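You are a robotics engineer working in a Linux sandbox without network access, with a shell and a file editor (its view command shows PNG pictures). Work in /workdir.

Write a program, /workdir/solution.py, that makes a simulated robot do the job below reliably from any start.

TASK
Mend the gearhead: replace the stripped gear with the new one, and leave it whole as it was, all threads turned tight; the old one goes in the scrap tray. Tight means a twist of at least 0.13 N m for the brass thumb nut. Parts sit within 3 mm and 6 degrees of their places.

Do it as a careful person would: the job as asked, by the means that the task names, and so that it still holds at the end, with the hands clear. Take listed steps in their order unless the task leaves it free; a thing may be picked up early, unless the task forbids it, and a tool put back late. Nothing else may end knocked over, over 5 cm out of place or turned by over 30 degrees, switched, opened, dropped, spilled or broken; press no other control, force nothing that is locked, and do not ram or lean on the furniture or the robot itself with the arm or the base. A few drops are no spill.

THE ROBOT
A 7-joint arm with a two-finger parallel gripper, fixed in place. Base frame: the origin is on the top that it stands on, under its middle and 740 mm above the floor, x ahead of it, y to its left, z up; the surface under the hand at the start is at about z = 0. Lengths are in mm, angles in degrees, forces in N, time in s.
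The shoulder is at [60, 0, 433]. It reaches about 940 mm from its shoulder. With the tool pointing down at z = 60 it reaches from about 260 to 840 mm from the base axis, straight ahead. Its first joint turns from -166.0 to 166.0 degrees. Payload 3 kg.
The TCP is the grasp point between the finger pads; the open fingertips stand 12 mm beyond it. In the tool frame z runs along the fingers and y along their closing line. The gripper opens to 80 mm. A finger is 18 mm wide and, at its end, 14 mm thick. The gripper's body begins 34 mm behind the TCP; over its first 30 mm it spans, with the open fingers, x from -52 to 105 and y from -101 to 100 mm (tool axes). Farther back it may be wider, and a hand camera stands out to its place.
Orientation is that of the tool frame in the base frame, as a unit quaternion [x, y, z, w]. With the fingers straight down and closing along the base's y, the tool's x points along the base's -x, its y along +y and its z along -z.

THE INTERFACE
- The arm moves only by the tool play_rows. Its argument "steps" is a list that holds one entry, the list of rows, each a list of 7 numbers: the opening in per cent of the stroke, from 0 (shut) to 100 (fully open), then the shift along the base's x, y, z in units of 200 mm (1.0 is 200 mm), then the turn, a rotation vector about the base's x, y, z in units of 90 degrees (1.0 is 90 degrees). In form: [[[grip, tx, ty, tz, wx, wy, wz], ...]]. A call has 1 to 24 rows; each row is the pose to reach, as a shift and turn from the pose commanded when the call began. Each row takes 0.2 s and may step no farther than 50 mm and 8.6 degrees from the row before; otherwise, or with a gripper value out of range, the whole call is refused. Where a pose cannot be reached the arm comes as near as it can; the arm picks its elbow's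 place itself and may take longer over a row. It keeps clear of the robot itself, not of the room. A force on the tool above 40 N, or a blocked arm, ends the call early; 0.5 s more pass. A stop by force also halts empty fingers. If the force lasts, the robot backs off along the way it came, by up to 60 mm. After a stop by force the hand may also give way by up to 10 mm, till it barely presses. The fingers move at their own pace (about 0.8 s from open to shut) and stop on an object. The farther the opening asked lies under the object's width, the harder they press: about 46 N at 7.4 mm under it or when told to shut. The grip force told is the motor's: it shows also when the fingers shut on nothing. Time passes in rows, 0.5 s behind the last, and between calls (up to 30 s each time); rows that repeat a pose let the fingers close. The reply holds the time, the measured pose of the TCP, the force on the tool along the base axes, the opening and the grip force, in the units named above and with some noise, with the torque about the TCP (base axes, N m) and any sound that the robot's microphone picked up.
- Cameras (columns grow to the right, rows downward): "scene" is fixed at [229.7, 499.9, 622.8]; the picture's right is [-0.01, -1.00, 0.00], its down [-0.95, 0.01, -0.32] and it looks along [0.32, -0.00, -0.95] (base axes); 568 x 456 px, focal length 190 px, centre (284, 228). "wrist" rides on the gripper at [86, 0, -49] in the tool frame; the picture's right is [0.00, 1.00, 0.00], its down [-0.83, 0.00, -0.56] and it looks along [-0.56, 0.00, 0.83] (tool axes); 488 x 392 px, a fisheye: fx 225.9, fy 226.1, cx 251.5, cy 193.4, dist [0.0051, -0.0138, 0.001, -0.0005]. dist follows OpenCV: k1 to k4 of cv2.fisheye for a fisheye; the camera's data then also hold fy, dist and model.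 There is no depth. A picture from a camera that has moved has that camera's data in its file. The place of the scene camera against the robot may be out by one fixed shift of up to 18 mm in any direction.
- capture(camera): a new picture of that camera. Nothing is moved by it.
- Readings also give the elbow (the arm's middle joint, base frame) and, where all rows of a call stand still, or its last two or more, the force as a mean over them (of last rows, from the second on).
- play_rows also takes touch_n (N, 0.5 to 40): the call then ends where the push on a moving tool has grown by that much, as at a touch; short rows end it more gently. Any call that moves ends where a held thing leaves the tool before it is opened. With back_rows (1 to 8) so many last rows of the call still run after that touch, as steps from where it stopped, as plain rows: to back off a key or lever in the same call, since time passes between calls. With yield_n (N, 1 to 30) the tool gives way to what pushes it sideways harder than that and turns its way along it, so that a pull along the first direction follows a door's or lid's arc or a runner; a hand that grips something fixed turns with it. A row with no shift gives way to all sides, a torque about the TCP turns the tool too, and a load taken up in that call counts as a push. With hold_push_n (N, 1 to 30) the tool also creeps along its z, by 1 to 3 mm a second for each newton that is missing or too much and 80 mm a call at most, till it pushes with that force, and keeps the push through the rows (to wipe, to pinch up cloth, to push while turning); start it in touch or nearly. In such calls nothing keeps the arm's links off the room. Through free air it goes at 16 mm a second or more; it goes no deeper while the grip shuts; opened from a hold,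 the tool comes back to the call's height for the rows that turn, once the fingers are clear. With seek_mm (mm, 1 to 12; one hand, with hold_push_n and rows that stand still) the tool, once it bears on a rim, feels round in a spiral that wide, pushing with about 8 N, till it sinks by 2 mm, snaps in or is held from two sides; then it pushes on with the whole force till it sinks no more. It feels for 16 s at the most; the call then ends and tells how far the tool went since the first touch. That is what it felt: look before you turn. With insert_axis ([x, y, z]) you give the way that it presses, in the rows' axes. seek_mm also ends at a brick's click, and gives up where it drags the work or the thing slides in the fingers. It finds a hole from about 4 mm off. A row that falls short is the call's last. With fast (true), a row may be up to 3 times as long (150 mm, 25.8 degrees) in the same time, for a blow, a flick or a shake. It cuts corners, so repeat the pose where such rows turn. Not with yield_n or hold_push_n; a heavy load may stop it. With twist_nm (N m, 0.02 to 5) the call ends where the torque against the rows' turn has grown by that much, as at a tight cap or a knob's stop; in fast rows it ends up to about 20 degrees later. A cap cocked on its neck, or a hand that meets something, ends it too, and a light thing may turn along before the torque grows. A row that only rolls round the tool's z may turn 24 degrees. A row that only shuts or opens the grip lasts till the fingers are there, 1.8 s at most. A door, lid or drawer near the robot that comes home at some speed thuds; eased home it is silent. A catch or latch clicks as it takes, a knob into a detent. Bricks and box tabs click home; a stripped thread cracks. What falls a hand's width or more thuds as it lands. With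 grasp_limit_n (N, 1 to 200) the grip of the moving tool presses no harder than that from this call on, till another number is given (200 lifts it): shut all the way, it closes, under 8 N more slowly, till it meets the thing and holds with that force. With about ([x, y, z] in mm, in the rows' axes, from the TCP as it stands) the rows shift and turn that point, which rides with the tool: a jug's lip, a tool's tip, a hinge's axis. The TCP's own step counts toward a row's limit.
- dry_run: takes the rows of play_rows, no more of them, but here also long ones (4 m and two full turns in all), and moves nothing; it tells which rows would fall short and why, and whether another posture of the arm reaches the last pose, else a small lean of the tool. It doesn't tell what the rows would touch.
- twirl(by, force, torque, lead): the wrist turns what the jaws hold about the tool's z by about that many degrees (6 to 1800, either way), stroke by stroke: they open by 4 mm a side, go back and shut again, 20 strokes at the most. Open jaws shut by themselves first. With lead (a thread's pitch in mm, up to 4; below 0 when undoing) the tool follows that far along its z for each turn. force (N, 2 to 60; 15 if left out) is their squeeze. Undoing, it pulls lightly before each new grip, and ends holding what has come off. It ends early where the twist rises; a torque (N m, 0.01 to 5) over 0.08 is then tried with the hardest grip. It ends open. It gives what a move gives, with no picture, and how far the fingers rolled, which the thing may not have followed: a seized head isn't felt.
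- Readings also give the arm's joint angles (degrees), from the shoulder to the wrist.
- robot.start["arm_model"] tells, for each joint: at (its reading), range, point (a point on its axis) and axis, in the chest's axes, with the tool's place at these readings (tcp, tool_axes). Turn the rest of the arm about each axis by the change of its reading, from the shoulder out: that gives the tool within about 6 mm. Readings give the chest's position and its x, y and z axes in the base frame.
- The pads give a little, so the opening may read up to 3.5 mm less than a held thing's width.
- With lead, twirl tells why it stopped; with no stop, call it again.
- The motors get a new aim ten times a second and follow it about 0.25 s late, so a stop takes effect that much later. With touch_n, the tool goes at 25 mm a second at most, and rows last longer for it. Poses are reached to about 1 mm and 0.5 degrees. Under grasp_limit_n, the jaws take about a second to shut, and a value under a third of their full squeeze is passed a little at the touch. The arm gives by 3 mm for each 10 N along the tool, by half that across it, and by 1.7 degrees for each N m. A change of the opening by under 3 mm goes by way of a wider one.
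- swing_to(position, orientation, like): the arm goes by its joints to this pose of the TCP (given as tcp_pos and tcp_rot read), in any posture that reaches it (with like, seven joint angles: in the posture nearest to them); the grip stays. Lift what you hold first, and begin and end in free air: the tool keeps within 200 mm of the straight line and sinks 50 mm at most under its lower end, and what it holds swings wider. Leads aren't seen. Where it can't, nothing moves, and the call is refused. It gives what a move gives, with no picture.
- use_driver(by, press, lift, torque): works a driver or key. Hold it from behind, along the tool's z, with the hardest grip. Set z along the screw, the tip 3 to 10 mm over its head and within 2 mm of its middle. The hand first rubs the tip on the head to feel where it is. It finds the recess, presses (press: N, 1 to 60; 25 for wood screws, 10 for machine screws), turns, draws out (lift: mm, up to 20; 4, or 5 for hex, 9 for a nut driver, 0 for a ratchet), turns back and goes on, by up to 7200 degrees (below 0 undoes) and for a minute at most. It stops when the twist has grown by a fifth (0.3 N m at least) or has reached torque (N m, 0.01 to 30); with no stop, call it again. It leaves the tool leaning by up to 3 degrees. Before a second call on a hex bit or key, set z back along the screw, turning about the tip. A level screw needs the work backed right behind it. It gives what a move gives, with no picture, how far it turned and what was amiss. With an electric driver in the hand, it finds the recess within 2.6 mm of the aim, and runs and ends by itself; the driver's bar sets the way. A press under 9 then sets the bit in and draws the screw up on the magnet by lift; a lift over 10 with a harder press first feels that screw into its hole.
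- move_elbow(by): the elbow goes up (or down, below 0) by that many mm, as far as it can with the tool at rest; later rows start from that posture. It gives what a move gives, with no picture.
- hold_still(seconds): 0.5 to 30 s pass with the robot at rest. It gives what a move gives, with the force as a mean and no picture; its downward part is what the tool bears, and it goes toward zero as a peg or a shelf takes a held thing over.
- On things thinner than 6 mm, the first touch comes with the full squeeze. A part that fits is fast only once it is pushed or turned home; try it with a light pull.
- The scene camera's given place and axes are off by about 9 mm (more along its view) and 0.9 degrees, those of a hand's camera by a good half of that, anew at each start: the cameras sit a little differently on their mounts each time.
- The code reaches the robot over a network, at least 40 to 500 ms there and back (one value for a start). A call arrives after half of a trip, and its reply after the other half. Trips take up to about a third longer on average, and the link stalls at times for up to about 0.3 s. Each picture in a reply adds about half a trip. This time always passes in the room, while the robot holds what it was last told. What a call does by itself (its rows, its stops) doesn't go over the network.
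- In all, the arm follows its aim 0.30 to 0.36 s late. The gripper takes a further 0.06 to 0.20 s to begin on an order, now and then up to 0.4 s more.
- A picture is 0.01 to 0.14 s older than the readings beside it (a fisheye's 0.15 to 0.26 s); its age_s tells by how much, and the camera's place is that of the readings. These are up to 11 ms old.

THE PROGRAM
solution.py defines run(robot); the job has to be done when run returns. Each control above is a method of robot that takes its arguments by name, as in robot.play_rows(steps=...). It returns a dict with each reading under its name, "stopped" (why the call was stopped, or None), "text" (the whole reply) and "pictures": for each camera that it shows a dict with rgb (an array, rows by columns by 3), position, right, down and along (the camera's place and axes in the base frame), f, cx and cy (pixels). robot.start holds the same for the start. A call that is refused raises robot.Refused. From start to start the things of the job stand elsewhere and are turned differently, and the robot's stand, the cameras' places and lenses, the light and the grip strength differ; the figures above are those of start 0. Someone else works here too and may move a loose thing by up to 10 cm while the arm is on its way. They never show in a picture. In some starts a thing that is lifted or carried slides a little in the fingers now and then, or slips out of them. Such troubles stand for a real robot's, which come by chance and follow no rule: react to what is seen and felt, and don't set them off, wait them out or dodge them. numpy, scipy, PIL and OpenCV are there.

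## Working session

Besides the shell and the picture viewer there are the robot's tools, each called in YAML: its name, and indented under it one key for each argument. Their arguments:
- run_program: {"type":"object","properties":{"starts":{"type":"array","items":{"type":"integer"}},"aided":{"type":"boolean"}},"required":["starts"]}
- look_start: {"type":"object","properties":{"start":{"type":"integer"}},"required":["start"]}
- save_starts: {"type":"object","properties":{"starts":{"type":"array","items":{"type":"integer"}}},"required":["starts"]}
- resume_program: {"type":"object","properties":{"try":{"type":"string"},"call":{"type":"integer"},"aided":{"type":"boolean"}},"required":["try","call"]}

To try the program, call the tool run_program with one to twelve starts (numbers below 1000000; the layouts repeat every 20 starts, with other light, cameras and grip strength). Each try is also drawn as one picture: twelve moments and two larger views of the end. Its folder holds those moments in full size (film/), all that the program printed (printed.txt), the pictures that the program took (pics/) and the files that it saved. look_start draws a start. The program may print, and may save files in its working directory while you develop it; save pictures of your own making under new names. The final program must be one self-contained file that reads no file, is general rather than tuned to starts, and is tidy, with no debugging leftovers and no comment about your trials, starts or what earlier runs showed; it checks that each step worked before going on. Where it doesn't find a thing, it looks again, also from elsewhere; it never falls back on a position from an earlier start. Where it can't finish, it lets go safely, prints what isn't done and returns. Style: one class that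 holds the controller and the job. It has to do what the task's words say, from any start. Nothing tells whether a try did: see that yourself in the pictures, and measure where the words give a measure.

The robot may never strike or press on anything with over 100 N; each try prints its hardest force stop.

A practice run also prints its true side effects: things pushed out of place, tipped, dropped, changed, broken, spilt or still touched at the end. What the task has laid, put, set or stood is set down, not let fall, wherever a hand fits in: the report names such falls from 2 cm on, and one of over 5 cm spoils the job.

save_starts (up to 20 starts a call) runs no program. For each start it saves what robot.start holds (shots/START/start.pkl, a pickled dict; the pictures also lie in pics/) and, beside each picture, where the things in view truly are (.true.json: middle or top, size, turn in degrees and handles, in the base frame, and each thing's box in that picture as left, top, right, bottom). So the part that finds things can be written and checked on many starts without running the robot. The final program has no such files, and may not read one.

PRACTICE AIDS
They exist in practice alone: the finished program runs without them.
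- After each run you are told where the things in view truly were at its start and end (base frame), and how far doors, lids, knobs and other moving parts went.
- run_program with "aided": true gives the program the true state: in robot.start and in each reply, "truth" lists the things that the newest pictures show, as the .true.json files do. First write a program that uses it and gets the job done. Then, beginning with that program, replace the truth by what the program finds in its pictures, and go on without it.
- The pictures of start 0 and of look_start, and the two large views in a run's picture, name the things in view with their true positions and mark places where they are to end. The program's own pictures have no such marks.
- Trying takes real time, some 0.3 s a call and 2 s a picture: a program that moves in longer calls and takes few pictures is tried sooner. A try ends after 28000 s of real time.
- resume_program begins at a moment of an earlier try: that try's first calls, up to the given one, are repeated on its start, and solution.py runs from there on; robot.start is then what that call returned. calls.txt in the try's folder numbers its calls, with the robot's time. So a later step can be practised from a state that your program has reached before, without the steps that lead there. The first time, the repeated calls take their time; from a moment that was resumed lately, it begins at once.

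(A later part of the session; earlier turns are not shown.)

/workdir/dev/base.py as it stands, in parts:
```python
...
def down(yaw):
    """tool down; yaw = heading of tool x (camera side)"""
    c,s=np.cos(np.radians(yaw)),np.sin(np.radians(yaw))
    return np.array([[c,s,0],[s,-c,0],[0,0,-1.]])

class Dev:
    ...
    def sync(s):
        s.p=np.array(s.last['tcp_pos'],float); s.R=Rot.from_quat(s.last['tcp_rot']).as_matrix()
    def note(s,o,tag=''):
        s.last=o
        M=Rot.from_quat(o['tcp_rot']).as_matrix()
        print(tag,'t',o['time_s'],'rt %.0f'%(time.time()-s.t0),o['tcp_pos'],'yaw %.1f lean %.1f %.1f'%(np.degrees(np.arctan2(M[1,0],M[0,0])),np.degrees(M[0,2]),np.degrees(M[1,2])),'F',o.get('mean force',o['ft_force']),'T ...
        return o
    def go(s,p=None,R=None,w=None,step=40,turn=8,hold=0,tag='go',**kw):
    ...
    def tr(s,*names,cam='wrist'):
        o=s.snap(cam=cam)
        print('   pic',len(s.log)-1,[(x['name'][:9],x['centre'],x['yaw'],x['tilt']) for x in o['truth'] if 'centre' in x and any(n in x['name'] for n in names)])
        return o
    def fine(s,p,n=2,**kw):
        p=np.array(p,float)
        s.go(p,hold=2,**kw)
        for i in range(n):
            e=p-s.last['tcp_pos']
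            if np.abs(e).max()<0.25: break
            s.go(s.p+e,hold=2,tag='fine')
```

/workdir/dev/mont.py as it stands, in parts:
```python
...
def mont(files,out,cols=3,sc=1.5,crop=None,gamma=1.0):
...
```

```bash
cd /workdir; r=$(ls -d runs/*|tail -1); echo $r; cat $r/printed.txt | cut -c1-220 | sed 's/the force on the tool changed by as much.*/TOUCH/'
```

```text
runs/008_start0
go t 239.1 rt 4 [269.6, 489.9, 200.0] yaw -90.2 lean 0.1 0.1 F [0.04, -0.05, -0.07] T [0.05, -0.02, 0.03] w 79.5 0.0 j3,7 16.4 -14.6  
go t 240.6 rt 5 [271.1, 476.6, 151.1] yaw -90.2 lean 0.1 0.2 F [1.1, 0.2, -0.3] T [-0.02, 0.02, 0.01] w 79.5 0.1 j3,7 13.5 -12.5  
probe 22 t 242.7 rt 8 [270.2, 478.3, 136.4] yaw -90.2 lean 0.1 0.1 F [-0.8, 1.9, 0.0] T [-0.02, 0.0, 0.0] w 79.5 0.0 j3,7 12.5 -11.5 stopped in row 7: TOUCH
go t 243.8 rt 9 [271.8, 478.1, 149.5] yaw -90.2 lean 0.1 0.2 F [-0.7, -0.6, 0.2] T [0.0, 0.03, 0.01] w 79.5 0.1 j3,7 13.5 -12.4  
go t 245.0 rt 10 [271.9, 481.6, 149.6] yaw -90.2 lean 0.1 0.1 F [0.3, -0.2, -0.9] T [0.02, -0.01, 0.01] w 79.5 0.0 j3,7 13.5 -12.2  
probe 26 t 247.7 rt 13 [271.3, 482.0, 124.1] yaw -90.2 lean 0.1 0.1 F [-0.4, -1.0, 0.2] T [0.02, 0.0, 0.02] w 79.5 0.0 j3,7 11.8 -10.8  
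go t 248.9 rt 14 [271.1, 481.4, 150.3] yaw -90.2 lean 0.1 0.1 F [-0.2, -0.8, -0.4] T [0.0, 0.05, -0.02] w 79.5 0.0 j3,7 13.8 -12.1  
go t 250.2 rt 16 [271.3, 486.0, 150.4] yaw -90.2 lean 0.1 0.1 F [-0.3, 0.3, 0.1] T [0.02, 0.01, 0.02] w 79.5 0.2 j3,7 13.8 -11.9  
probe 30 t 252.9 rt 18 [272.3, 485.5, 124.7] yaw -90.2 lean 0.1 0.1 F [-0.1, 1.0, 0.3] T [-0.01, -0.02, -0.04] w 79.5 0.0 j3,7 12.0 -10.7  
go t 254.0 rt 19 [271.3, 483.7, 150.1] yaw -90.2 lean 0.1 0.2 F [0.1, -0.1, 0.5] T [-0.03, -0.03, 0.02] w 79.5 0.0 j3,7 13.9 -11.8  
go t 255.2 rt 20 [271.4, 490.5, 150.7] yaw -90.2 lean 0.1 0.1 F [0.5, 0.9, 0.6] T [-0.01, -0.01, -0.01] w 79.5 0.1 j3,7 14.0 -11.7  
probe 36 t 257.9 rt 22 [270.8, 491.0, 124.2] yaw -90.2 lean 0.1 0.2 F [0.0, 0.8, -0.9] T [-0.02, 0.0, 0.02] w 79.5 0.0 j3,7 12.3 -10.3  
go t 259.0 rt 23 [271.5, 490.4, 149.3] yaw -90.2 lean 0.1 0.1 F [-0.5, 0.0, 0.6] T [0.04, 0.01, -0.01] w 79.5 0.1 j3,7 14.1 -11.5  
go t 260.2 rt 24 [270.7, 491.9, 199.5] yaw -90.2 lean 0.1 0.2 F [-0.2, 0.0, -0.6] T [-0.02, 0.01, 0.0] w 79.5 0.1 j3,7 17.5 -13.9  
go t 261.5 rt 25 [271.9, 432.8, 199.4] yaw -90.2 lean 0.1 0.2 F [-0.3, -0.4, -0.3] T [0.02, 0.0, -0.03] w 79.5 0.1 j3,7 18.3 -18.0  
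go t 263.1 rt 27 [272.7, 432.2, 149.4] yaw -90.2 lean 0.1 0.1 F [0.2, -1.1, -0.7] T [-0.02, -0.02, 0.01] w 79.5 0.1 j3,7 14.1 -13.7  
probe -22 t 265.1 rt 29 [272.7, 433.6, 138.5] yaw -90.2 lean 0.1 0.2 F [0.5, -0.4, 0.0] T [-0.03, -0.02, -0.03] w 79.5 0.0 j3,7 13.0 -12.8 stopped in row 6: TOUCH
go t 266.1 rt 30 [270.6, 433.9, 150.7] yaw -90.2 lean 0.1 0.2 F [-0.4, 1.0, -1.1] T [-0.05, 0.0, -0.01] w 79.5 0.0 j3,7 14.3 -13.3  
go t 267.4 rt 31 [270.0, 430.0, 150.7] yaw -90.2 lean 0.1 0.1 F [0.4, 1.0, -0.3] T [0.01, 0.01, -0.01] w 79.5 0.0 j3,7 14.3 -13.4  
probe -26 t 269.9 rt 34 [270.1, 430.2, 130.9] yaw -90.2 lean 0.1 0.2 F [0.1, 0.2, -0.2] T [0.04, -0.03, 0.05] w 79.5 0.0 j3,7 12.3 -11.9 stopped in row 9: TOUCH
go t 271.1 rt 35 [270.4, 429.8, 150.1] yaw -90.2 lean 0.1 0.2 F [1.0, -0.2, 0.6] T [-0.01, 0.03, 0.0] w 79.5 0.2 j3,7 14.4 -13.3  
go t 272.4 rt 37 [271.5, 426.6, 150.3] yaw -90.2 lean 0.1 0.2 F [-0.5, 0.2, -0.1] T [0.0, -0.01, 0.0] w 79.5 0.1 j3,7 14.3 -13.6  
probe -30 t 274.9 rt 39 [271.2, 426.5, 130.8] yaw -90.2 lean 0.1 0.2 F [-0.6, -0.3, 0.2] T [0.03, 0.03, -0.01] w 79.5 0.0 j3,7 12.4 -12.1 stopped in row 9: TOUCH
go t 276.0 rt 41 [270.2, 425.0, 149.9] yaw -90.2 lean 0.1 0.2 F [-0.6, 0.4, -0.1] T [0.01, -0.01, -0.04] w 79.5 0.1 j3,7 14.5 -13.4  
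go t 277.3 rt 42 [270.1, 418.8, 150.7] yaw -90.2 lean 0.1 0.2 F [0.1, 0.4, -0.6] T [0.01, 0.01, 0.02] w 79.5 0.0 j3,7 14.6 -13.7  
probe -36 t 279.8 rt 45 [270.1, 420.1, 130.8] yaw -90.2 lean 0.1 0.2 F [-0.7, -0.4, 1.4] T [0.05, -0.02, 0.04] w 79.5 0.0 j3,7 12.4 -12.0 stopped in row 9: TOUCH
go t 280.9 rt 46 [270.9, 419.7, 149.1] yaw -90.2 lean 0.1 0.1 F [0.3, -0.2, 0.3] T [0.0, 0.01, -0.01] w 79.5 0.1 j3,7 14.5 -13.5  
go t 282.2 rt 47 [271.6, 419.4, 200.7] yaw -90.2 lean 0.1 0.2 F [-0.5, -0.2, 1.0] T [0.02, 0.01, -0.01] w 79.5 0.0 j3,7 20.1 -18.6  
go t 283.5 rt 48 [269.6, 491.7, 200.8] yaw -90.3 lean 0.1 0.1 F [-0.1, 0.3, 0.0] T [0.0, -0.01, -0.01] w 33.8 0.1 j3,7 19.5 -12.8  
go t 285.2 rt 49 [269.9, 492.4, 150.6] yaw -90.3 lean 0.1 0.2 F [0.23, 0.51, -0.3] T [-0.03, -0.01, 0.01] w 33.8 0.1 j3,7 16.1 -9.6  
fine t 286.7 rt 50 [269.8, 492.4, 149.5] yaw -90.3 lean 0.1 0.2 F [-0.25, 0.01, 0.01] T [0.03, -0.01, 0.01] w 33.8 0.2 j3,7 16.0 -9.6  
fine t 288.4 rt 51 [270.9, 493.5, 150.4] yaw -90.3 lean 0.1 0.2 F [-0.01, 0.01, 0.08] T [0.01, 0.0, 0.02] w 33.8 0.2 j3,7 16.1 -9.7  
   pic 0 [('steel out', [271.0, 456.0, 134.0], -89.0, 0), ('new gear', [509.0, 240.0, 17.0], -29.0, 0), ('gearhead ', [52.0, 463.0, 24.0], -90.0, 0), ('stripped ', [271.0, 493.0, 115.0], -90.0, 0), ('gearhead ', [270.0, 
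go t 290.8 rt 56 [270.9, 492.6, 133.1] yaw -90.3 lean 0.1 0.2 F [0.4, -0.1, 0.4] T [-0.01, -0.04, 0.01] w 33.8 0.1 j3,7 14.8 -8.7  
   pic 1 [('steel out', [271.0, 456.0, 134.0], -89.0, 0), ('new gear', [509.0, 240.0, 17.0], -29.0, 0), ('gearhead ', [52.0, 463.0, 24.0], -90.0, 0), ('stripped ', [271.0, 493.0, 115.0], -90.0, 0), ('gearhead ', [270.0, 
go t 293.8 rt 61 [270.7, 492.6, 133.0] yaw -90.3 lean 0.1 0.2 F [0.0, 0.11, -0.14] T [0.0, -0.01, 0.01] w 16.9 23.2 j3,7 14.8 -8.8  
   pic 2 [('steel out', [271.0, 456.0, 134.0], -89.0, 0), ('new gear', [509.0, 240.0, 17.0], -29.0, 0), ('gearhead ', [52.0, 463.0, 24.0], -90.0, 0), ('stripped ', [271.0, 493.0, 115.0], -90.0, 0), ('gearhead ', [270.0, 
go t 297.8 rt 70 [270.0, 492.5, 175.0] yaw -90.3 lean 0.1 0.2 F [-0.5, 0.7, -0.4] T [-0.01, 0.02, 0.03] w 16.9 23.0 j3,7 18.1 -11.0  
   pic 3 [('steel out', [271.0, 456.0, 134.0], -89.0, 0), ('new gear', [509.0, 240.0, 17.0], -29.0, 0), ('gearhead ', [52.0, 463.0, 24.0], -90.0, 0), ('stripped ', [270.0, 494.0, 157.0], -90.0, 0), ('gearhead ', [270.0, 
go t 299.4 rt 74 [270.4, 492.5, 230.8] yaw -90.3 lean 0.1 0.2 F [-0.3, 0.3, 0.4] T [0.01, -0.01, -0.04] w 16.9 22.8 j3,7 21.9 -14.6  
go t 303.1 rt 80 [300.8, 478.8, 215.4] yaw -179.7 lean -0.0 0.1 F [0.35, -0.11, 0.03] T [0.01, -0.02, 0.04] w 16.9 23.2 j3,7 7.0 65.8  
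   pic 4 [('steel out', [271.0, 456.0, 134.0], -89.0, 0), ('new gear', [509.0, 240.0, 17.0], -29.0, 0), ('gearhead ', [52.0, 463.0, 24.0], -90.0, 0), ('stripped ', [302.0, 479.0, 198.0], -180.0, 0), ('gearhead ', [270.0,
go t 305.1 rt 84 [349.8, 489.1, 190.5] yaw -179.7 lean -0.0 0.1 F [0.46, 0.34, -0.5] T [0.05, 0.0, 0.03] w 16.9 23.4 j3,7 5.6 62.1  
   pic 5 [('steel out', [271.0, 456.0, 134.0], -89.0, 0), ('new gear', [509.0, 240.0, 17.0], -29.0, 0), ('gearhead ', [52.0, 463.0, 24.0], -90.0, 0), ('stripped ', [351.0, 489.0, 173.0], -180.0, 0), ('gearhead ', [270.0,
go t 306.9 rt 87 [271.0, 493.4, 231.6] yaw -179.7 lean -0.0 0.1 F [0.2, 0.7, -0.6] T [0.02, -0.03, -0.01] w 16.9 23.0 j3,7 8.3 69.4  
go t 309.6 rt 91 [309.5, 729.6, 232.1] yaw -179.7 lean -0.0 0.1 F [0.11, 0.76, -0.15] T [-0.02, -0.03, 0.01] w 16.9 23.2 j3,7 6.0 73.2  
   pic 6 [('steel out', [271.0, 456.0, 134.0], -89.0, 0), ('new gear', [509.0, 240.0, 17.0], -29.0, 0), ('gearhead ', [52.0, 463.0, 24.0], -90.0, 0), ('stripped ', [311.0, 730.0, 214.0], -180.0, 0), ('gearhead ', [270.0,
go t 312.2 rt 96 [310.4, 728.0, 55.4] yaw -179.7 lean -0.0 0.1 F [0.06, 0.15, -0.56] T [0.0, -0.01, 0.03] w 16.9 23.1 j3,7 5.0 72.8  
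go t 314.5 rt 99 [310.5, 729.1, 39.0] yaw -179.7 lean -0.0 0.1 F [0.3, -0.1, -0.5] T [0.0, 0.02, 0.0] w 16.9 23.1 j3,7 4.9 72.7 stopped in row 8: TOUCH
go t 316.1 rt 100 [310.5, 729.1, 39.0] yaw -179.7 lean -0.0 0.1 F [-0.11, -0.18, 0.15] T [-0.01, 0.03, -0.04] w 33.7 0.0 j3,7 4.9 72.7  
go t 317.9 rt 101 [309.0, 729.6, 100.7] yaw -179.7 lean -0.0 0.1 F [-0.39, -0.53, 0.27] T [0.0, 0.0, 0.0] w 33.7 0.1 j3,7 5.1 73.1  
   pic 7 [('steel out', [271.0, 456.0, 134.0], -89.0, 0), ('new gear', [509.0, 240.0, 17.0], -29.0, 0), ('gearhead ', [52.0, 463.0, 24.0], -90.0, 0), ('stripped ', [312.0, 729.0, 21.0], -180.0, 0), ('gearhead ', [270.0, 
go t 320.1 rt 104 [312.7, 730.1, 300.2] yaw -179.7 lean -0.1 0.1 F [0.0, -1.3, 0.4] T [-0.04, 0.03, 0.01] w 33.7 0.0 j3,7 6.0 72.6  
go t 323.7 rt 106 [329.5, 237.2, 299.6] yaw 179.9 lean 0.0 0.2 F [0.6, 0.4, 0.2] T [0.04, -0.05, -0.01] w 33.7 0.0 j3,7 -5.0 43.3  
go t 326.7 rt 108 [508.9, 241.2, 199.5] yaw -110.4 lean -0.2 -0.4 F [0.37, 0.04, -0.12] T [0.01, -0.01, 0.02] w 33.7 0.1 j3,7 -9.4 -45.2  
   pic 8 [('steel out', [271.0, 456.0, 134.0], -89.0, 0), ('new gear', [509.0, 240.0, 17.0], -29.0, 0), ('gearhead ', [52.0, 463.0, 24.0], -90.0, 0), ('stripped ', [312.0, 729.0, 21.0], -180.0, 0), ('gearhead ', [270.0, 
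go t 329.2 rt 111 [509.2, 240.6, 55.2] yaw -110.4 lean 0.1 -0.1 F [0.43, 0.34, -0.28] T [0.05, 0.01, -0.01] w 33.7 0.0 j3,7 -3.8 -50.3  
fine t 330.7 rt 112 [509.0, 239.7, 55.2] yaw -110.4 lean 0.1 -0.1 F [-0.01, 0.14, 0.1] T [0.02, 0.0, -0.03] w 33.7 0.0 j3,7 -3.8 -50.4  
fine t 332.1 rt 113 [509.0, 239.7, 55.2] yaw -110.4 lean 0.1 -0.1 F [-0.13, 0.12, -0.02] T [0.01, -0.01, 0.01] w 33.7 0.0 j3,7 -3.8 -50.4  
   pic 9 [('steel out', [271.0, 456.0, 134.0], -89.0, 0), ('new gear', [509.0, 240.0, 17.0], -29.0, 0), ('gearhead ', [52.0, 463.0, 24.0], -90.0, 0), ('gearhead ', [270.0, 480.0, 83.0], -90.0, 0)]
go t 334.8 rt 116 [509.1, 240.4, 34.8] yaw -110.4 lean 0.1 -0.1 F [0.7, 0.0, -0.3] T [-0.03, -0.01, -0.06] w 33.7 0.1 j3,7 -3.1 -50.4  
go t 337.4 rt 119 [509.1, 240.3, 34.6] yaw -110.4 lean 0.1 -0.1 F [0.06, -0.01, 0.21] T [0.02, 0.01, -0.01] w 17.2 21.5 j3,7 -3.0 -50.4  
   pic 10 [('steel out', [271.0, 456.0, 134.0], -89.0, 0), ('new gear', [509.0, 240.0, 17.0], -29.0, 0), ('gearhead ', [52.0, 463.0, 24.0], -90.0, 0), ('gearhead ', [270.0, 480.0, 83.0], -90.0, 0)]
go t 339.5 rt 122 [509.1, 240.0, 99.8] yaw -110.4 lean 0.1 -0.1 F [-0.44, -0.33, 0.36] T [0.02, 0.0, 0.01] w 17.2 21.8 j3,7 -5.3 -48.9  
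   pic 11 [('steel out', [271.0, 456.0, 134.0], -89.0, 0), ('new gear', [509.0, 240.0, 82.0], -29.0, 0), ('gearhead ', [52.0, 463.0, 24.0], -90.0, 0), ('stripped ', [312.0, 729.0, 21.0], -180.0, 0), ('gearhead ', [270.0,
go t 342.0 rt 127 [328.7, 239.2, 248.9] yaw -110.4 lean 0.1 -0.1 F [-0.2, -0.3, -0.2] T [0.0, 0.02, -0.01] w 17.2 21.4 j3,7 -9.3 -25.0  
go t 344.3 rt 129 [268.9, 491.6, 230.5] yaw -90.3 lean 0.2 -0.2 F [0.7, 0.3, -0.4] T [-0.01, 0.01, -0.02] w 17.2 21.7 j3,7 1.8 -21.7  
go t 345.9 rt 131 [270.4, 492.7, 174.2] yaw -90.4 lean 0.2 -0.1 F [0.32, -0.01, -0.57] T [-0.01, -0.01, 0.0] w 17.2 21.1 j3,7 1.9 -21.1  
fine t 347.5 rt 133 [269.4, 492.5, 175.3] yaw -90.4 lean 0.2 -0.1 F [0.17, -0.07, -0.4] T [0.02, -0.02, 0.01] w 17.2 21.4 j3,7 1.9 -21.0  
fine t 348.9 rt 135 [270.0, 493.5, 175.2] yaw -90.4 lean 0.2 -0.1 F [0.1, 0.22, -0.03] T [0.01, 0.01, 0.02] w 17.2 22.0 j3,7 1.9 -21.0  
   pic 12 [('steel out', [271.0, 456.0, 134.0], -89.0, 0), ('new gear', [270.0, 493.0, 158.0], -9.0, 0), ('gearhead ', [52.0, 463.0, 24.0], -90.0, 0), ('gearhead ', [270.0, 480.0, 83.0], -90.0, 0)]
go t 353.7 rt 142 [270.0, 494.1, 144.4] yaw -90.3 lean 0.2 -0.1 F [1.3, 1.3, 0.0] T [-0.04, -0.01, 0.03] w 17.2 21.9 j3,7 1.9 -20.5 stopped in row 19: TOUCH
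   pic 13 [('steel out', [270.0, 456.0, 134.0], -89.0, 0), ('new gear', [270.0, 494.0, 127.0], -9.0, 0), ('gearhead ', [52.0, 463.0, 24.0], -90.0, 0), ('gearhead ', [270.0, 480.0, 83.0], -90.0, 0)]
```

```bash
cd /workdir; python3 - <<'EOF'
import sys,pickle,cv2
sys.path.insert(0,'dev'); from mont import mont
L=pickle.load(open('runs/008_start0/log.pkl','rb'))
mont([L[i]['pic']['rgb'][...,::-1].copy() for i in (2,4,5,9,11,13)],'z.png',3,1.4,gamma=0.8)
EOF
tail -2 runs/008_start0/calls.txt
```

```text
165 353.7 s play_rows
166 353.9 s capture
```

View /workdir/z.png

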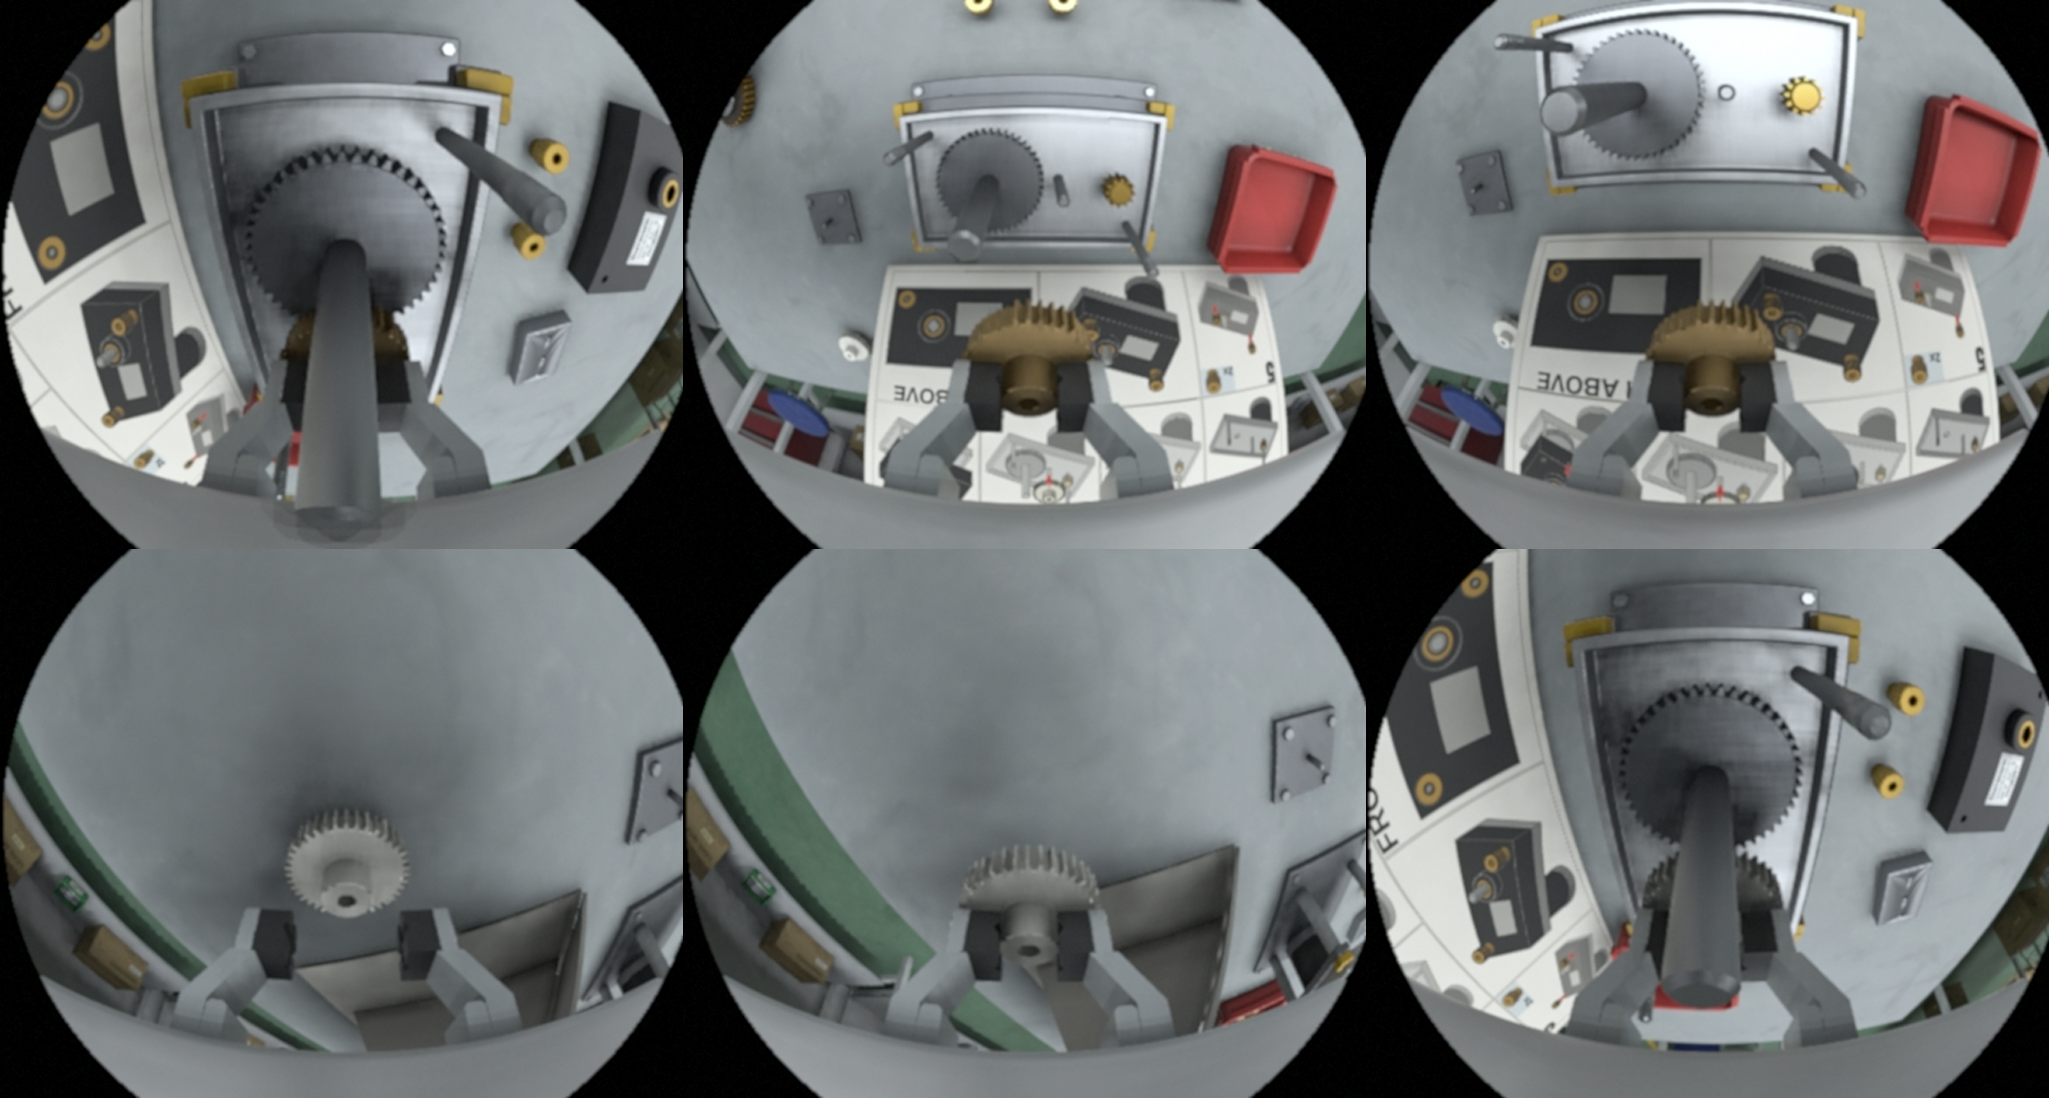

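```bash
cd /workdir; cat >> dev/base.py <<'EOF'
    def rows(s,rows,tag='rows',**kw):
        o=s.note(s.r.play_rows(steps=[[[s.grip if r[0] is None else r[0]/.8,r[1]/200,r[2]/200,r[3]/200,0,0,r[4]/90] for r in rows]],**kw),tag); s.sync(); return o
EOF
cat > dev/e7.py <<'EOF'
def run(robot):
    d=Dev(robot); d.grip=0
    for yaw in (270,276,263):
        d.go([270,493,152],down(yaw),hold=1)
        d.go([270,493,130],touch_n=3,step=2); d.tr('new','steel')
        for a in (6,6,6,-8,-8,-8,-8,8,8):
            o=d.rows([[None,0,0,0,a*k/3] for k in (1,2,3)],hold_push_n=4,tag='mesh')
            if o['tcp_pos'][2]<134: break
        print(o['text'].split('chest axes')[1])
        d.tr('new','steel')
    o=d.rows([[None,0,0,0,0]]*6,hold_push_n=6,tag='seat'); d.tr('new','steel')
    d.go(w=30,hold=2); d.go(d.p+[0,0,30],step=10); d.go([270,493,230]); 
    d.go([300,480,200],down(180),hold=2); o=d.tr('new','steel','cover')
    d.go([50.5,440.2,230],w=50); d.go([50.5,440.2,80]); d.fine([51.5,440.3,49.2])
    d.go(w=0,hold=3,grasp_limit_n=200)
    d.go([51,440,245],step=20)
    d.go([270,456.5,245],step=20); d.fine([270,456.5,210]); d.tr('steel','cover')
    d.go(d.p-[0,0,60],touch_n=4,step=2); d.tr('steel','cover')
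    if d.last['tcp_pos'][2]>157:
        o=d.rows([[None,0,0,0,0]]*3,hold_push_n=10,seek_mm=4,tag='seek'); print(o['text']); d.tr('steel','cover')
        d.go([*d.p[:2],150],touch_n=4,step=2); d.tr('steel','cover')
    d.go(w=50,hold=2); d.go(d.p+[0,0,40],step=10); d.go([270,456,230],hold=2); d.tr('steel','cover','case')
    for n,park in (([297,536],[150,500]),([243,424],[149.5,440])):
        d.go([*park,230],down(180),w=34); d.go([*park,50]); d.fine([*park,23])
        d.go(w=0,hold=3,grasp_limit_n=25)
        d.go([*park,230]); d.go([*n,230],down(400-60)); d.fine([*n,182]); d.tr('nut')
        d.go(d.p-[0,0,16],touch_n=3,step=2); d.tr('nut')
        n=np.array(n,float); z=d.last['tcp_pos'][2]
        for i in range(12):
            dz=-0.55
            d.grip=0
            o=d.rows([[None,0,0,0,0]]+[[None,0,0,dz*k/10-(1 if i<2 else 0),-20*k] for k in range(1,11)],twist_nm=0.1,tag='in')
            if o['stopped']: print(o['text']); break
            z+=dz
            d.rows([[29,0,0,0,0]]+[[29,*((np.array([*n,z])-d.p)*k/10),20*k] for k in range(1,11)],tag='back')
            if i in (0,1,2,8): d.tr('nut')
        d.tr('nut')
        d.note(robot.hold_still(seconds=1))
        if n[0]>280:
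          for i in range(14):
            o=d.rows([[None,0,0,0,-3]]*4,grasp_limit_n=200,tag='tight')
            if o['torque'][2]>0.3: break
        else:
            o=d.note(robot.twirl(by=180,force=25,torque=0.2,lead=1.0),'twirl'); print(o['text']); d.sync()
        d.tr('nut')
        d.go(w=30,hold=2); d.go([*n,230])
EOF
cat dev/base.py dev/e7.py > solution.py
```

```text
(no output)
```

resume_program:
  try: "008_start0"
  call: 164
  aided: true

```text
start 0: the program ran to its end; ended at 724 s after 160 calls; force stops 0; side effects: none; picture: runs/009_start0/film.png
truly, at the start (base frame, mm): steel output gear middle [270.0, 457.0, 134.0], turned -90.0 degrees; new gear middle [509.0, 240.0, 17.0], turned -29.0 degrees; gearhead cover middle [270.0, 480.0, 130.0], turned -90.0 degrees; brass thumb nut middle [297.0, 536.0, 153.0], turned -90.0 degrees; brass thumb nut middle [243.0, 424.0, 153.0], turned -90.0 degrees; scrap tray top [310.0, 730.0, 4.0], turned -90.0 degrees; gearhead case middle [270.0, 480.0, 83.0], turned -90.0 degrees; mounting block middle [90.0, 620.0, 10.0], turned -77.0 degrees; leaflet middle [483.0, 536.0, 133.0], turned -90.0 degrees; scrap tray middle [310.0, 730.0, 20.0], turned -90.0 degrees
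truly, at the end (base frame, mm): steel output gear middle [270.0, 457.0, 134.0], turned -89.0 degrees; gearhead cover middle [270.0, 481.0, 130.0], turned -90.0 degrees; brass thumb nut middle [297.0, 536.0, 153.0], turned -5.0 degrees; brass thumb nut middle [243.0, 424.0, 153.0], turned -128.0 degrees; stripped gear middle [311.0, 730.0, 21.0], turned -180.0 degrees; scrap tray top [310.0, 730.0, 4.0], turned -90.0 degrees; gearhead case middle [270.0, 480.0, 83.0], turned -90.0 degrees; leaflet middle [483.0, 536.0, 133.0], turned -90.0 degrees; mounting block middle [90.0, 620.0, 10.0], turned -77.0 degrees; dirty worm wheel middle [170.0, 160.0, 14.0], turned -77.0 degrees; scrap tray middle [310.0, 730.0, 20.0], turned -90.0 degrees
 -0.09, -0.02] w 18.7 20.5 j3,7 -24.2 92.4  
back t 694.7 rt 749 [241.0, 425.8, 168.9] yaw -19.9 lean -0.2 0.2 F [-0.1, 0.3, 0.0] T [0.01, -0.01, 0.02] w 28.7 0.0 j3,7 14.7 -84.1  
in t 698.4 rt 768 [243.6, 423.6, 168.2] yaw 139.6 lean 0.1 -0.3 F [8.4, -6.9, 1.5] T [-0.01, -0.09, 0.01] w 19.3 22.1 j3,7 -23.2 92.4  
back t 702.3 rt 779 [240.1, 426.5, 169.7] yaw -19.9 lean -0.2 0.0 F [-0.2, 0.0, 0.5] T [-0.02, -0.04, 0.0] w 29.5 0.1 j3,7 15.5 -83.6  
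in t 705.3 rt 792 [243.2, 425.7, 169.1] yaw -118.8 lean 0.2 -0.0 F [-0.9, -3.0, 1.5] T [-0.05, 0.03, 0.08] w 18.8 23.3 j3,7 -3.3 3.8 stopped in row 8: the torque grew by the amount asked; the commanded pose is now the measured one 
time_s: 705.3
tcp_pos: [243.2, 425.7, 169.1]
tcp_rot: [-0.509, 0.861, -0.001, 0.001]
ft_force: [-0.9, -3.0, 1.5]
torque: [-0.05, 0.03, 0.08]
width: 18.8
gripper_force: 23.3
joint angles: [70.5, 16.9, -3.3, 143.9, 2.5, 19.1, 3.8]
elbow: [121.0, 158.4, 710.3]
joints allow a turn about the tool's z of: [160.0, -260.0]
chest position: [-0.0, 0.0, 433.1]
chest axes: [[1.0, 0.0001, 0.0], [-0.0001, 1.0, 0.0001], [0.0, -0.0001, 1.0]]
stopped in row 8: the torque grew by the amount asked; the commanded pose is now the measured one
   pic 25 [('brass thu', [297.0, 536.0, 153.0], -5.0, 0), ('brass thu', [243.0, 424.0, 153.0], -117.0, 0)]
 t 707.5 rt 804 [243.2, 425.7, 169.1] yaw -115.7 lean 0.0 0.2 F [-1.18, -3.58, 0.66] T [-0.04, 0.11, -0.01] w 18.6 22.4 j3,7 -2.4 1.1  
twirl t 720.4 rt 842 [243.5, 425.6, 168.9] yaw -130.5 lean 0.3 0.2 F [-0.07, 0.06, -0.02] T [0.01, 0.02, 0.04] w 30.0 0.1 j3,7 -4.4 14.6 the twist at the wrist rose to the torque asked for 
time_s: 720.4
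tcp_pos: [243.5, 425.6, 168.9]
tcp_rot: [-0.419, 0.908, 0.001, 0.003]
ft_force: [1.1, -0.1, -0.6]
mean force: [-0.07, 0.06, -0.02]
torque: [0.01, 0.02, 0.04]
width: 30.0
gripper_force: 0.1
joint angles: [71.8, 17.0, -4.4, 144.0, 3.7, 18.7, 14.6]
elbow: [119.2, 159.2, 710.5]
chest position: [-0.0, 0.0, 433.1]
chest axes: [[1.0, 0.0, 0.0], [0.0, 1.0, 0.0], [0.0, 0.0, 1.0]]
fingers rolled: 8.0
strokes: 2
stopped: the twist at the wrist rose to the torque asked for
   pic 26 [('brass thu', [297.0, 536.0, 153.0], -5.0, 0), ('brass thu', [243.0, 424.0, 153.0], -128.0, 0)]
go t 722.3 rt 845 [243.5, 425.6, 168.9] yaw -130.5 lean 0.3 0.2 F [0.08, -0.06, -0.04] T [0.01, 0.0, 0.03] w 30.0 0.0 j3,7 -4.4 14.6  
go t 723.6 rt 847 [244.4, 422.9, 229.2] yaw -130.5 lean 0.3 0.2 F [0.9, 0.0, -0.2] T [0.01, -0.01, 0.0] w 30.0 0.0 j3,7 -5.3 16.2
```

```bash
cd /workdir; r=$(ls -d runs/*|tail -1); echo $r; cat $r/printed.txt | grep -v -E '^(chest|elbow|joint|tcp_|time_s|ft_f|width|gripper_f|go |fine |back )' | cut -c1-250 | sed 's/the force on the tool changed by as much.*/TOUCH/; s/ rt [0-9]*//; s/j3,7//'; grep -E '^go.*stopped' $r/printed.txt | cut -c1-170
```

```text
runs/009_start0
   pic 0 [('steel out', [270.0, 456.0, 134.0], -89.0, 0), ('new gear', [270.0, 494.0, 115.0], -15.0, 1)]
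mesh t 356.5 [270.3, 494.6, 132.8] yaw -84.2 lean 0.2 -0.2 F [0.3, -1.3, 4.4] T [-0.07, -0.05, -0.05] w 16.4 21.6  3.1 -25.2  
: [[1.0, 0.0, 0.0], [0.0, 1.0, 0.0001], [0.0, -0.0001, 1.0]]
   pic 1 [('steel out', [270.0, 456.0, 134.0], -89.0, 0), ('new gear', [270.0, 494.0, 115.0], -10.0, 0)]
   pic 2 [('steel out', [270.0, 456.0, 134.0], -89.0, 0), ('new gear', [270.0, 493.0, 126.0], -9.0, 1)]
mesh t 361.9 [269.8, 493.9, 140.1] yaw -77.9 lean -0.0 0.3 F [1.5, 3.0, 1.2] T [-0.02, -0.01, 0.01] w 16.4 22.2  5.2 -30.9  
mesh t 363.4 [269.9, 494.0, 137.7] yaw -71.8 lean 0.0 0.3 F [0.6, 3.2, 0.7] T [-0.01, 0.04, 0.0] w 16.4 21.9  6.2 -35.7  
mesh t 364.9 [269.8, 493.7, 135.4] yaw -66.0 lean 0.1 0.4 F [0.5, 2.4, 0.1] T [0.01, 0.02, 0.04] w 16.4 22.3  7.3 -40.3  
mesh t 366.4 [270.0, 494.0, 132.7] yaw -73.7 lean -0.2 0.1 F [-0.1, 3.0, 1.6] T [-0.04, -0.02, 0.0] w 16.4 22.3  6.1 -34.0  
: [[1.0, 0.0, 0.0], [0.0, 1.0, 0.0], [0.0, 0.0, 1.0]]
   pic 3 [('steel out', [270.0, 456.0, 134.0], -89.0, 0), ('new gear', [270.0, 493.0, 115.0], 1.0, 1)]
   pic 4 [('steel out', [270.0, 456.0, 134.0], -89.0, 0), ('new gear', [270.0, 493.0, 133.0], -23.0, 2)]
mesh t 371.8 [269.9, 493.5, 148.3] yaw -91.1 lean 0.2 0.4 F [3.9, 4.4, 1.8] T [0.07, -0.08, 0.01] w 16.4 21.3  3.3 -19.2  
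mesh t 373.2 [269.9, 493.2, 146.9] yaw -85.1 lean 0.2 0.6 F [2.8, 5.7, 1.6] T [0.05, -0.04, -0.03] w 16.4 21.7  4.4 -24.1  
mesh t 374.7 [270.1, 493.4, 145.7] yaw -78.9 lean 0.3 0.4 F [3.5, 4.5, 0.5] T [0.03, -0.05, 0.0] w 16.4 21.7  5.6 -29.0  
mesh t 376.3 [270.0, 493.4, 144.6] yaw -86.9 lean 0.2 0.2 F [2.4, 5.2, 2.2] T [0.08, -0.02, -0.01] w 16.4 22.3  4.3 -22.3  
mesh t 377.8 [270.0, 493.4, 143.6] yaw -94.6 lean 0.0 0.2 F [2.9, 5.8, 1.9] T [0.07, -0.03, 0.02] w 16.4 22.6  3.0 -15.9  
mesh t 379.2 [270.3, 493.5, 142.9] yaw -102.8 lean -0.1 0.3 F [3.4, 4.8, 5.0] T [-0.06, -0.01, 0.0] w 16.4 22.0  1.7 -9.2  
mesh t 380.7 [270.2, 493.5, 141.5] yaw -110.7 lean 0.3 0.4 F [2.6, 5.1, 2.1] T [-0.01, 0.02, 0.0] w 16.4 22.0  0.0 -2.1  
mesh t 382.2 [270.1, 493.8, 140.9] yaw -103.1 lean 0.2 -0.0 F [3.5, 5.1, 1.0] T [0.05, -0.04, 0.04] w 16.4 22.0  1.5 -8.4  
mesh t 383.6 [270.1, 493.7, 140.3] yaw -95.1 lean -0.1 0.2 F [3.2, 5.4, 1.6] T [0.04, -0.02, 0.03] w 16.4 21.9  3.5 -15.3  
: [[1.0, 0.0, 0.0], [0.0, 1.0, 0.0], [0.0, 0.0, 1.0]]
   pic 5 [('steel out', [270.0, 456.0, 134.0], -89.0, 0), ('new gear', [270.0, 493.0, 123.0], -22.0, 2)]
seat t 386.1 [270.2, 493.8, 137.1] yaw -95.1 lean -0.1 0.2 F [3.0, 4.9, 3.23] T [-0.03, 0.01, -0.01] w 16.4 22.2  3.5 -15.2  
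   pic 6 [('steel out', [270.0, 456.0, 134.0], -89.0, 0), ('new gear', [270.0, 493.0, 119.0], -22.0, 2)]
   pic 7 [('steel out', [270.0, 456.0, 134.0], -89.0, 0), ('new gear', [270.0, 494.0, 115.0], -22.0, 0), ('gearhead ', [52.0, 463.0, 24.0], -90.0, 0)]
   pic 8 [('steel out', [270.0, 456.0, 134.0], -89.0, 0), ('gearhead ', [271.0, 480.0, 186.0], -90.0, 0)]
   pic 9 [('steel out', [270.0, 456.0, 134.0], -89.0, 0), ('gearhead ', [271.0, 480.0, 130.0], -90.0, 0)]
   pic 10 [('steel out', [270.0, 456.0, 134.0], -89.0, 0), ('gearhead ', [271.0, 480.0, 130.0], -90.0, 0), ('gearhead ', [270.0, 480.0, 83.0], -90.0, 0)]
   pic 11 [('brass thu', [297.0, 536.0, 170.0], 88.0, 0), ('brass thu', [149.0, 440.0, 12.0], -72.0, 0)]
   pic 12 [('brass thu', [296.0, 536.0, 163.0], 88.0, 0), ('brass thu', [149.0, 440.0, 12.0], -72.0, 0)]
in t 459.9 [296.6, 535.7, 173.8] yaw 139.9 lean -0.0 0.3 F [2.5, -2.2, -0.3] T [-0.11, -0.03, -0.02] w 18.6 21.6  -26.6 88.5  
   pic 13 [('brass thu', [297.0, 536.0, 159.0], -112.0, 0), ('brass thu', [149.0, 440.0, 12.0], -72.0, 0)]
in t 467.6 [298.1, 535.8, 173.1] yaw 139.8 lean 0.1 0.1 F [0.8, -2.6, 3.5] T [-0.04, -0.02, 0.02] w 19.3 21.7  -26.9 88.8  
   pic 14 [('brass thu', [297.0, 536.0, 158.0], 47.0, 0), ('brass thu', [149.0, 440.0, 12.0], -72.0, 0)]
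in t 475.4 [297.4, 535.0, 172.0] yaw 139.5 lean 0.0 0.0 F [2.9, -6.6, 3.6] T [0.0, 0.0, 0.0] w 18.5 22.9  -26.7 88.9  
   pic 15 [('brass thu', [297.0, 536.0, 158.0], -150.0, 0), ('brass thu', [149.0, 440.0, 12.0], -72.0, 0)]
in t 483.9 [296.7, 536.5, 171.1] yaw 139.7 lean 0.1 0.1 F [0.5, -6.9, 0.9] T [-0.02, 0.01, 0.0] w 18.7 22.7  -26.4 89.1  
in t 491.5 [297.3, 535.7, 172.2] yaw 139.6 lean 0.0 0.0 F [1.2, -2.7, 0.0] T [0.03, -0.01, 0.02] w 19.3 21.6  -26.4 89.1  
in t 499.2 [297.7, 535.5, 171.1] yaw 139.8 lean 0.1 -0.0 F [3.8, -3.4, 0.0] T [-0.04, -0.02, 0.02] w 18.7 22.0  -26.4 88.9  
in t 507.2 [296.7, 536.3, 171.0] yaw 139.8 lean 0.1 -0.1 F [2.1, -8.6, 2.1] T [-0.02, -0.04, 0.0] w 18.4 21.4  -26.4 89.4  
in t 514.8 [298.2, 534.5, 169.4] yaw 139.8 lean 0.0 0.1 F [6.6, -5.4, 0.2] T [-0.09, -0.07, -0.02] w 19.3 22.2  -25.2 89.3  
in t 523.4 [298.1, 535.0, 170.0] yaw 139.9 lean 0.1 -0.0 F [6.1, -10.4, 2.3] T [-0.09, -0.04, 0.04] w 18.4 22.6  -24.8 89.9  
   pic 16 [('brass thu', [297.0, 536.0, 155.0], 104.0, 0), ('brass thu', [149.0, 440.0, 12.0], -72.0, 0)]
in t 532.4 [297.1, 535.3, 168.7] yaw 139.7 lean 0.3 0.0 F [6.6, -12.6, 0.9] T [-0.06, -0.09, -0.02] w 18.7 22.6  -24.0 90.6  
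in t 541.9 [296.5, 536.2, 168.2] yaw 139.8 lean 0.0 0.1 F [7.1, -11.4, -0.4] T [-0.07, -0.02, 0.0] w 18.8 22.0  -22.7 91.1  
in t 551.6 [296.8, 536.2, 168.3] yaw 139.7 lean 0.2 -0.3 F [6.5, -10.5, 0.3] T [-0.06, -0.08, 0.02] w 18.6 24.1  -22.8 91.7  
   pic 17 [('brass thu', [297.0, 536.0, 153.0], 36.0, 0), ('brass thu', [149.0, 440.0, 12.0], -72.0, 0)]
 t 557.5 [292.6, 540.9, 168.3] yaw -19.9 lean -0.2 -0.3 F [-0.19, 0.0, -0.12] T [0.0, 0.02, 0.0] w 28.6 0.0  17.0 -82.0  
tight t 559.2 [292.0, 538.6, 167.2] yaw -23.2 lean -0.0 -0.6 F [-2.89, -6.62, 0.71] T [-0.11, 0.11, -0.02] w 19.1 45.8  14.9 -79.9  
tight t 560.9 [292.2, 538.8, 167.3] yaw -25.7 lean -0.1 -0.4 F [-2.51, -4.49, 0.06] T [-0.15, 0.01, -0.01] w 19.1 46.2  14.5 -77.8  
tight t 562.6 [292.3, 539.0, 167.2] yaw -28.8 lean 0.1 -0.4 F [-1.9, -5.52, -0.27] T [0.12, -0.06, -0.02] w 18.9 46.4  13.8 -74.8  
tight t 564.2 [292.2, 539.1, 167.3] yaw -32.2 lean 0.1 -0.4 F [-2.71, -5.02, -0.1] T [0.08, -0.01, -0.02] w 18.9 45.9  13.3 -71.9  
tight t 565.9 [292.3, 539.3, 167.3] yaw -34.8 lean 0.1 -0.4 F [-2.79, -5.43, 0.18] T [0.06, -0.02, 0.01] w 18.9 46.0  12.8 -69.5  
tight t 567.6 [292.5, 539.5, 167.3] yaw -37.9 lean 0.1 -0.4 F [-1.44, -2.58, 0.23] T [0.03, -0.02, 0.02] w 18.9 46.5  12.3 -66.9  
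tight t 569.3 [292.9, 539.7, 167.4] yaw -40.9 lean -0.1 -0.5 F [0.21, -2.81, -0.32] T [-0.01, 0.02, 0.02] w 18.9 45.5  11.8 -64.3  
tight t 571.0 [293.1, 539.9, 167.4] yaw -44.0 lean 0.1 -0.4 F [-0.7, -2.53, -0.06] T [0.03, 0.0, 0.04] w 18.9 46.7  11.2 -61.4  
tight t 572.7 [293.2, 540.1, 167.4] yaw -46.9 lean -0.0 -0.4 F [-0.07, -3.24, 0.16] T [0.04, 0.02, 0.04] w 18.9 46.2  10.8 -58.9  
tight t 575.2 [293.4, 540.2, 167.4] yaw -49.7 lean 0.1 -0.4 F [1.45, 0.76, -0.1] T [0.03, -0.03, 0.04] w 18.9 46.2  10.3 -56.5  
tight t 577.0 [293.6, 540.4, 167.2] yaw -53.1 lean -0.1 -0.4 F [2.86, 2.66, -0.21] T [-0.02, -0.03, 0.04] w 18.9 45.6  9.7 -53.6  
tight t 578.6 [293.8, 540.5, 167.2] yaw -55.9 lean -0.1 -0.5 F [2.69, 2.68, -0.06] T [0.03, 0.0, 0.02] w 18.9 45.4  9.3 -51.1  
tight t 580.3 [294.0, 540.6, 167.2] yaw -59.0 lean -0.1 -0.4 F [3.74, 2.33, -0.04] T [-0.02, -0.02, 0.05] w 18.9 46.2  8.7 -48.4  
tight t 582.0 [294.0, 540.9, 167.3] yaw -61.8 lean -0.2 -0.3 F [3.64, 2.24, 0.13] T [0.01, 0.0, 0.06] w 18.9 45.8  8.3 -46.0  
   pic 18 [('brass thu', [297.0, 536.0, 153.0], -5.0, 0), ('brass thu', [149.0, 440.0, 12.0], -72.0, 0)]
   pic 19 [('brass thu', [297.0, 536.0, 153.0], -5.0, 0), ('brass thu', [245.0, 424.0, 171.0], 88.0, 0)]
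   pic 20 [('brass thu', [297.0, 536.0, 153.0], -5.0, 0), ('brass thu', [245.0, 424.0, 164.0], 88.0, 0)]
in t 616.9 [244.2, 424.0, 172.4] yaw 140.4 lean -0.2 -0.5 F [-0.3, -5.1, 0.6] T [-0.08, 0.03, -0.01] w 19.0 22.8  -30.6 87.4  
   pic 21 [('brass thu', [297.0, 536.0, 153.0], -5.0, 0), ('brass thu', [243.0, 424.0, 159.0], -111.0, 0)]
in t 625.1 [243.4, 423.2, 174.9] yaw 139.6 lean 0.1 -0.0 F [1.4, -4.4, 6.7] T [0.02, 0.0, 0.02] w 19.3 22.9  -29.8 89.3  
   pic 22 [('brass thu', [297.0, 536.0, 153.0], -5.0, 0), ('brass thu', [243.0, 424.0, 158.0], 49.0, 0)]
in t 632.8 [243.2, 423.7, 171.9] yaw 139.7 lean -0.1 -0.2 F [2.1, -3.1, 0.2] T [0.03, -0.02, 0.01] w 18.7 22.5  -28.7 89.2  
   pic 23 [('brass thu', [297.0, 536.0, 153.0], -5.0, 0), ('brass thu', [243.0, 424.0, 158.0], -150.0, 0)]
in t 640.6 [243.8, 423.1, 172.2] yaw 139.6 lean 0.1 -0.4 F [4.7, -5.8, 0.5] T [0.04, -0.06, 0.01] w 19.3 21.9  -28.6 90.0  
in t 648.0 [243.9, 423.3, 171.8] yaw 139.4 lean 0.1 -0.5 F [7.4, -8.6, 1.4] T [-0.03, -0.1, -0.01] w 18.7 22.0  -27.4 90.9  
in t 656.9 [242.9, 424.2, 171.4] yaw 139.3 lean 0.2 -0.2 F [6.6, -8.9, 1.3] T [-0.09, -0.04, -0.02] w 18.6 22.2  -26.8 90.9  
in t 664.9 [242.8, 424.0, 170.3] yaw 139.7 lean -0.0 -0.4 F [6.5, -7.9, 1.6] T [-0.04, -0.02, 0.03] w 18.5 22.2  -26.3 90.6  
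in t 673.2 [242.9, 424.2, 170.7] yaw 139.7 lean 0.1 -0.3 F [6.4, -9.2, 2.1] T [-0.08, -0.04, 0.03] w 18.8 21.7  -24.7 92.1  
in t 681.9 [242.9, 424.2, 169.9] yaw 139.5 lean 0.1 -0.4 F [7.6, -4.7, 1.8] T [-0.04, 0.0, 0.04] w 18.4 21.6  -24.4 92.3  
   pic 24 [('brass thu', [297.0, 536.0, 153.0], -5.0, 0), ('brass thu', [243.0, 424.0, 154.0], 32.0, 0)]
in t 690.9 [242.6, 424.6, 169.8] yaw 139.8 lean 0.1 -0.4 F [4.0, -5.0, 1.7] T [-0.02, -0.09, -0.02] w 18.7 20.5  -24.2 92.4  
in t 698.4 [243.6, 423.6, 168.2] yaw 139.6 lean 0.1 -0.3 F [8.4, -6.9, 1.5] T [-0.01, -0.09, 0.01] w 19.3 22.1  -23.2 92.4  
in t 705.3 [243.2, 425.7, 169.1] yaw -118.8 lean 0.2 -0.0 F [-0.9, -3.0, 1.5] T [-0.05, 0.03, 0.08] w 18.8 23.3  -3.3 3.8 stopped in row 8: the torque grew by the amount asked; the commanded pose is now the measured one 
torque: [-0.05, 0.03, 0.08]
stopped in row 8: the torque grew by the amount asked; the commanded pose is now the measured one
   pic 25 [('brass thu', [297.0, 536.0, 153.0], -5.0, 0), ('brass thu', [243.0, 424.0, 153.0], -117.0, 0)]
 t 707.5 [243.2, 425.7, 169.1] yaw -115.7 lean 0.0 0.2 F [-1.18, -3.58, 0.66] T [-0.04, 0.11, -0.01] w 18.6 22.4  -2.4 1.1  
twirl t 720.4 [243.5, 425.6, 168.9] yaw -130.5 lean 0.3 0.2 F [-0.07, 0.06, -0.02] T [0.01, 0.02, 0.04] w 30.0 0.1  -4.4 14.6 the twist at the wrist rose to the torque asked for 
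mean force: [-0.07, 0.06, -0.02]
torque: [0.01, 0.02, 0.04]
fingers rolled: 8.0
strokes: 2
stopped: the twist at the wrist rose to the torque asked for
   pic 26 [('brass thu', [297.0, 536.0, 153.0], -5.0, 0), ('brass thu', [243.0, 424.0, 153.0], -128.0, 0)]
go t 354.7 rt 8 [270.4, 494.2, 132.9] yaw -89.8 lean 0.1 -0.1 F [0.2, 0.0, 0.1] T [0.02, 0.01, 0.01] w 16.4 21.7 j3,7 2.1 -20.8 stopped in row 11: the force on the tool c
go t 360.1 rt 20 [269.9, 493.8, 143.4] yaw -83.7 lean -0.2 0.1 F [0.0, 1.3, -1.6] T [0.01, 0.0, 0.0] w 16.4 21.9 j3,7 4.2 -26.3 stopped in row 6: the force on the tool ch
go t 369.7 rt 40 [270.2, 493.5, 150.7] yaw -96.6 lean 0.1 0.2 F [1.3, 4.4, -1.4] T [0.06, -0.03, 0.01] w 16.4 22.0 j3,7 2.1 -14.5 stopped in row 3: the force on the tool 
go t 425.1 rt 118 [269.2, 456.9, 154.5] yaw 180.0 lean -0.1 -0.2 F [0.7, -0.9, -2.3] T [-0.01, -0.02, 0.01] w 31.7 46.0 j3,7 -9.2 57.9 stopped in row 6: the force on the 
go t 456.4 rt 156 [296.6, 536.5, 174.6] yaw -19.9 lean 0.2 -0.4 F [1.1, -0.8, 0.3] T [-0.02, -0.02, -0.02] w 18.6 22.3 j3,7 10.6 -86.5 stopped in row 6: the force on the 
go t 613.5 rt 493 [243.2, 424.2, 174.8] yaw -20.0 lean 0.0 -0.0 F [-0.2, 0.0, -0.2] T [0.0, 0.0, -0.02] w 19.0 23.1 j3,7 4.4 -90.8 stopped in row 6: the force on the tool
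```

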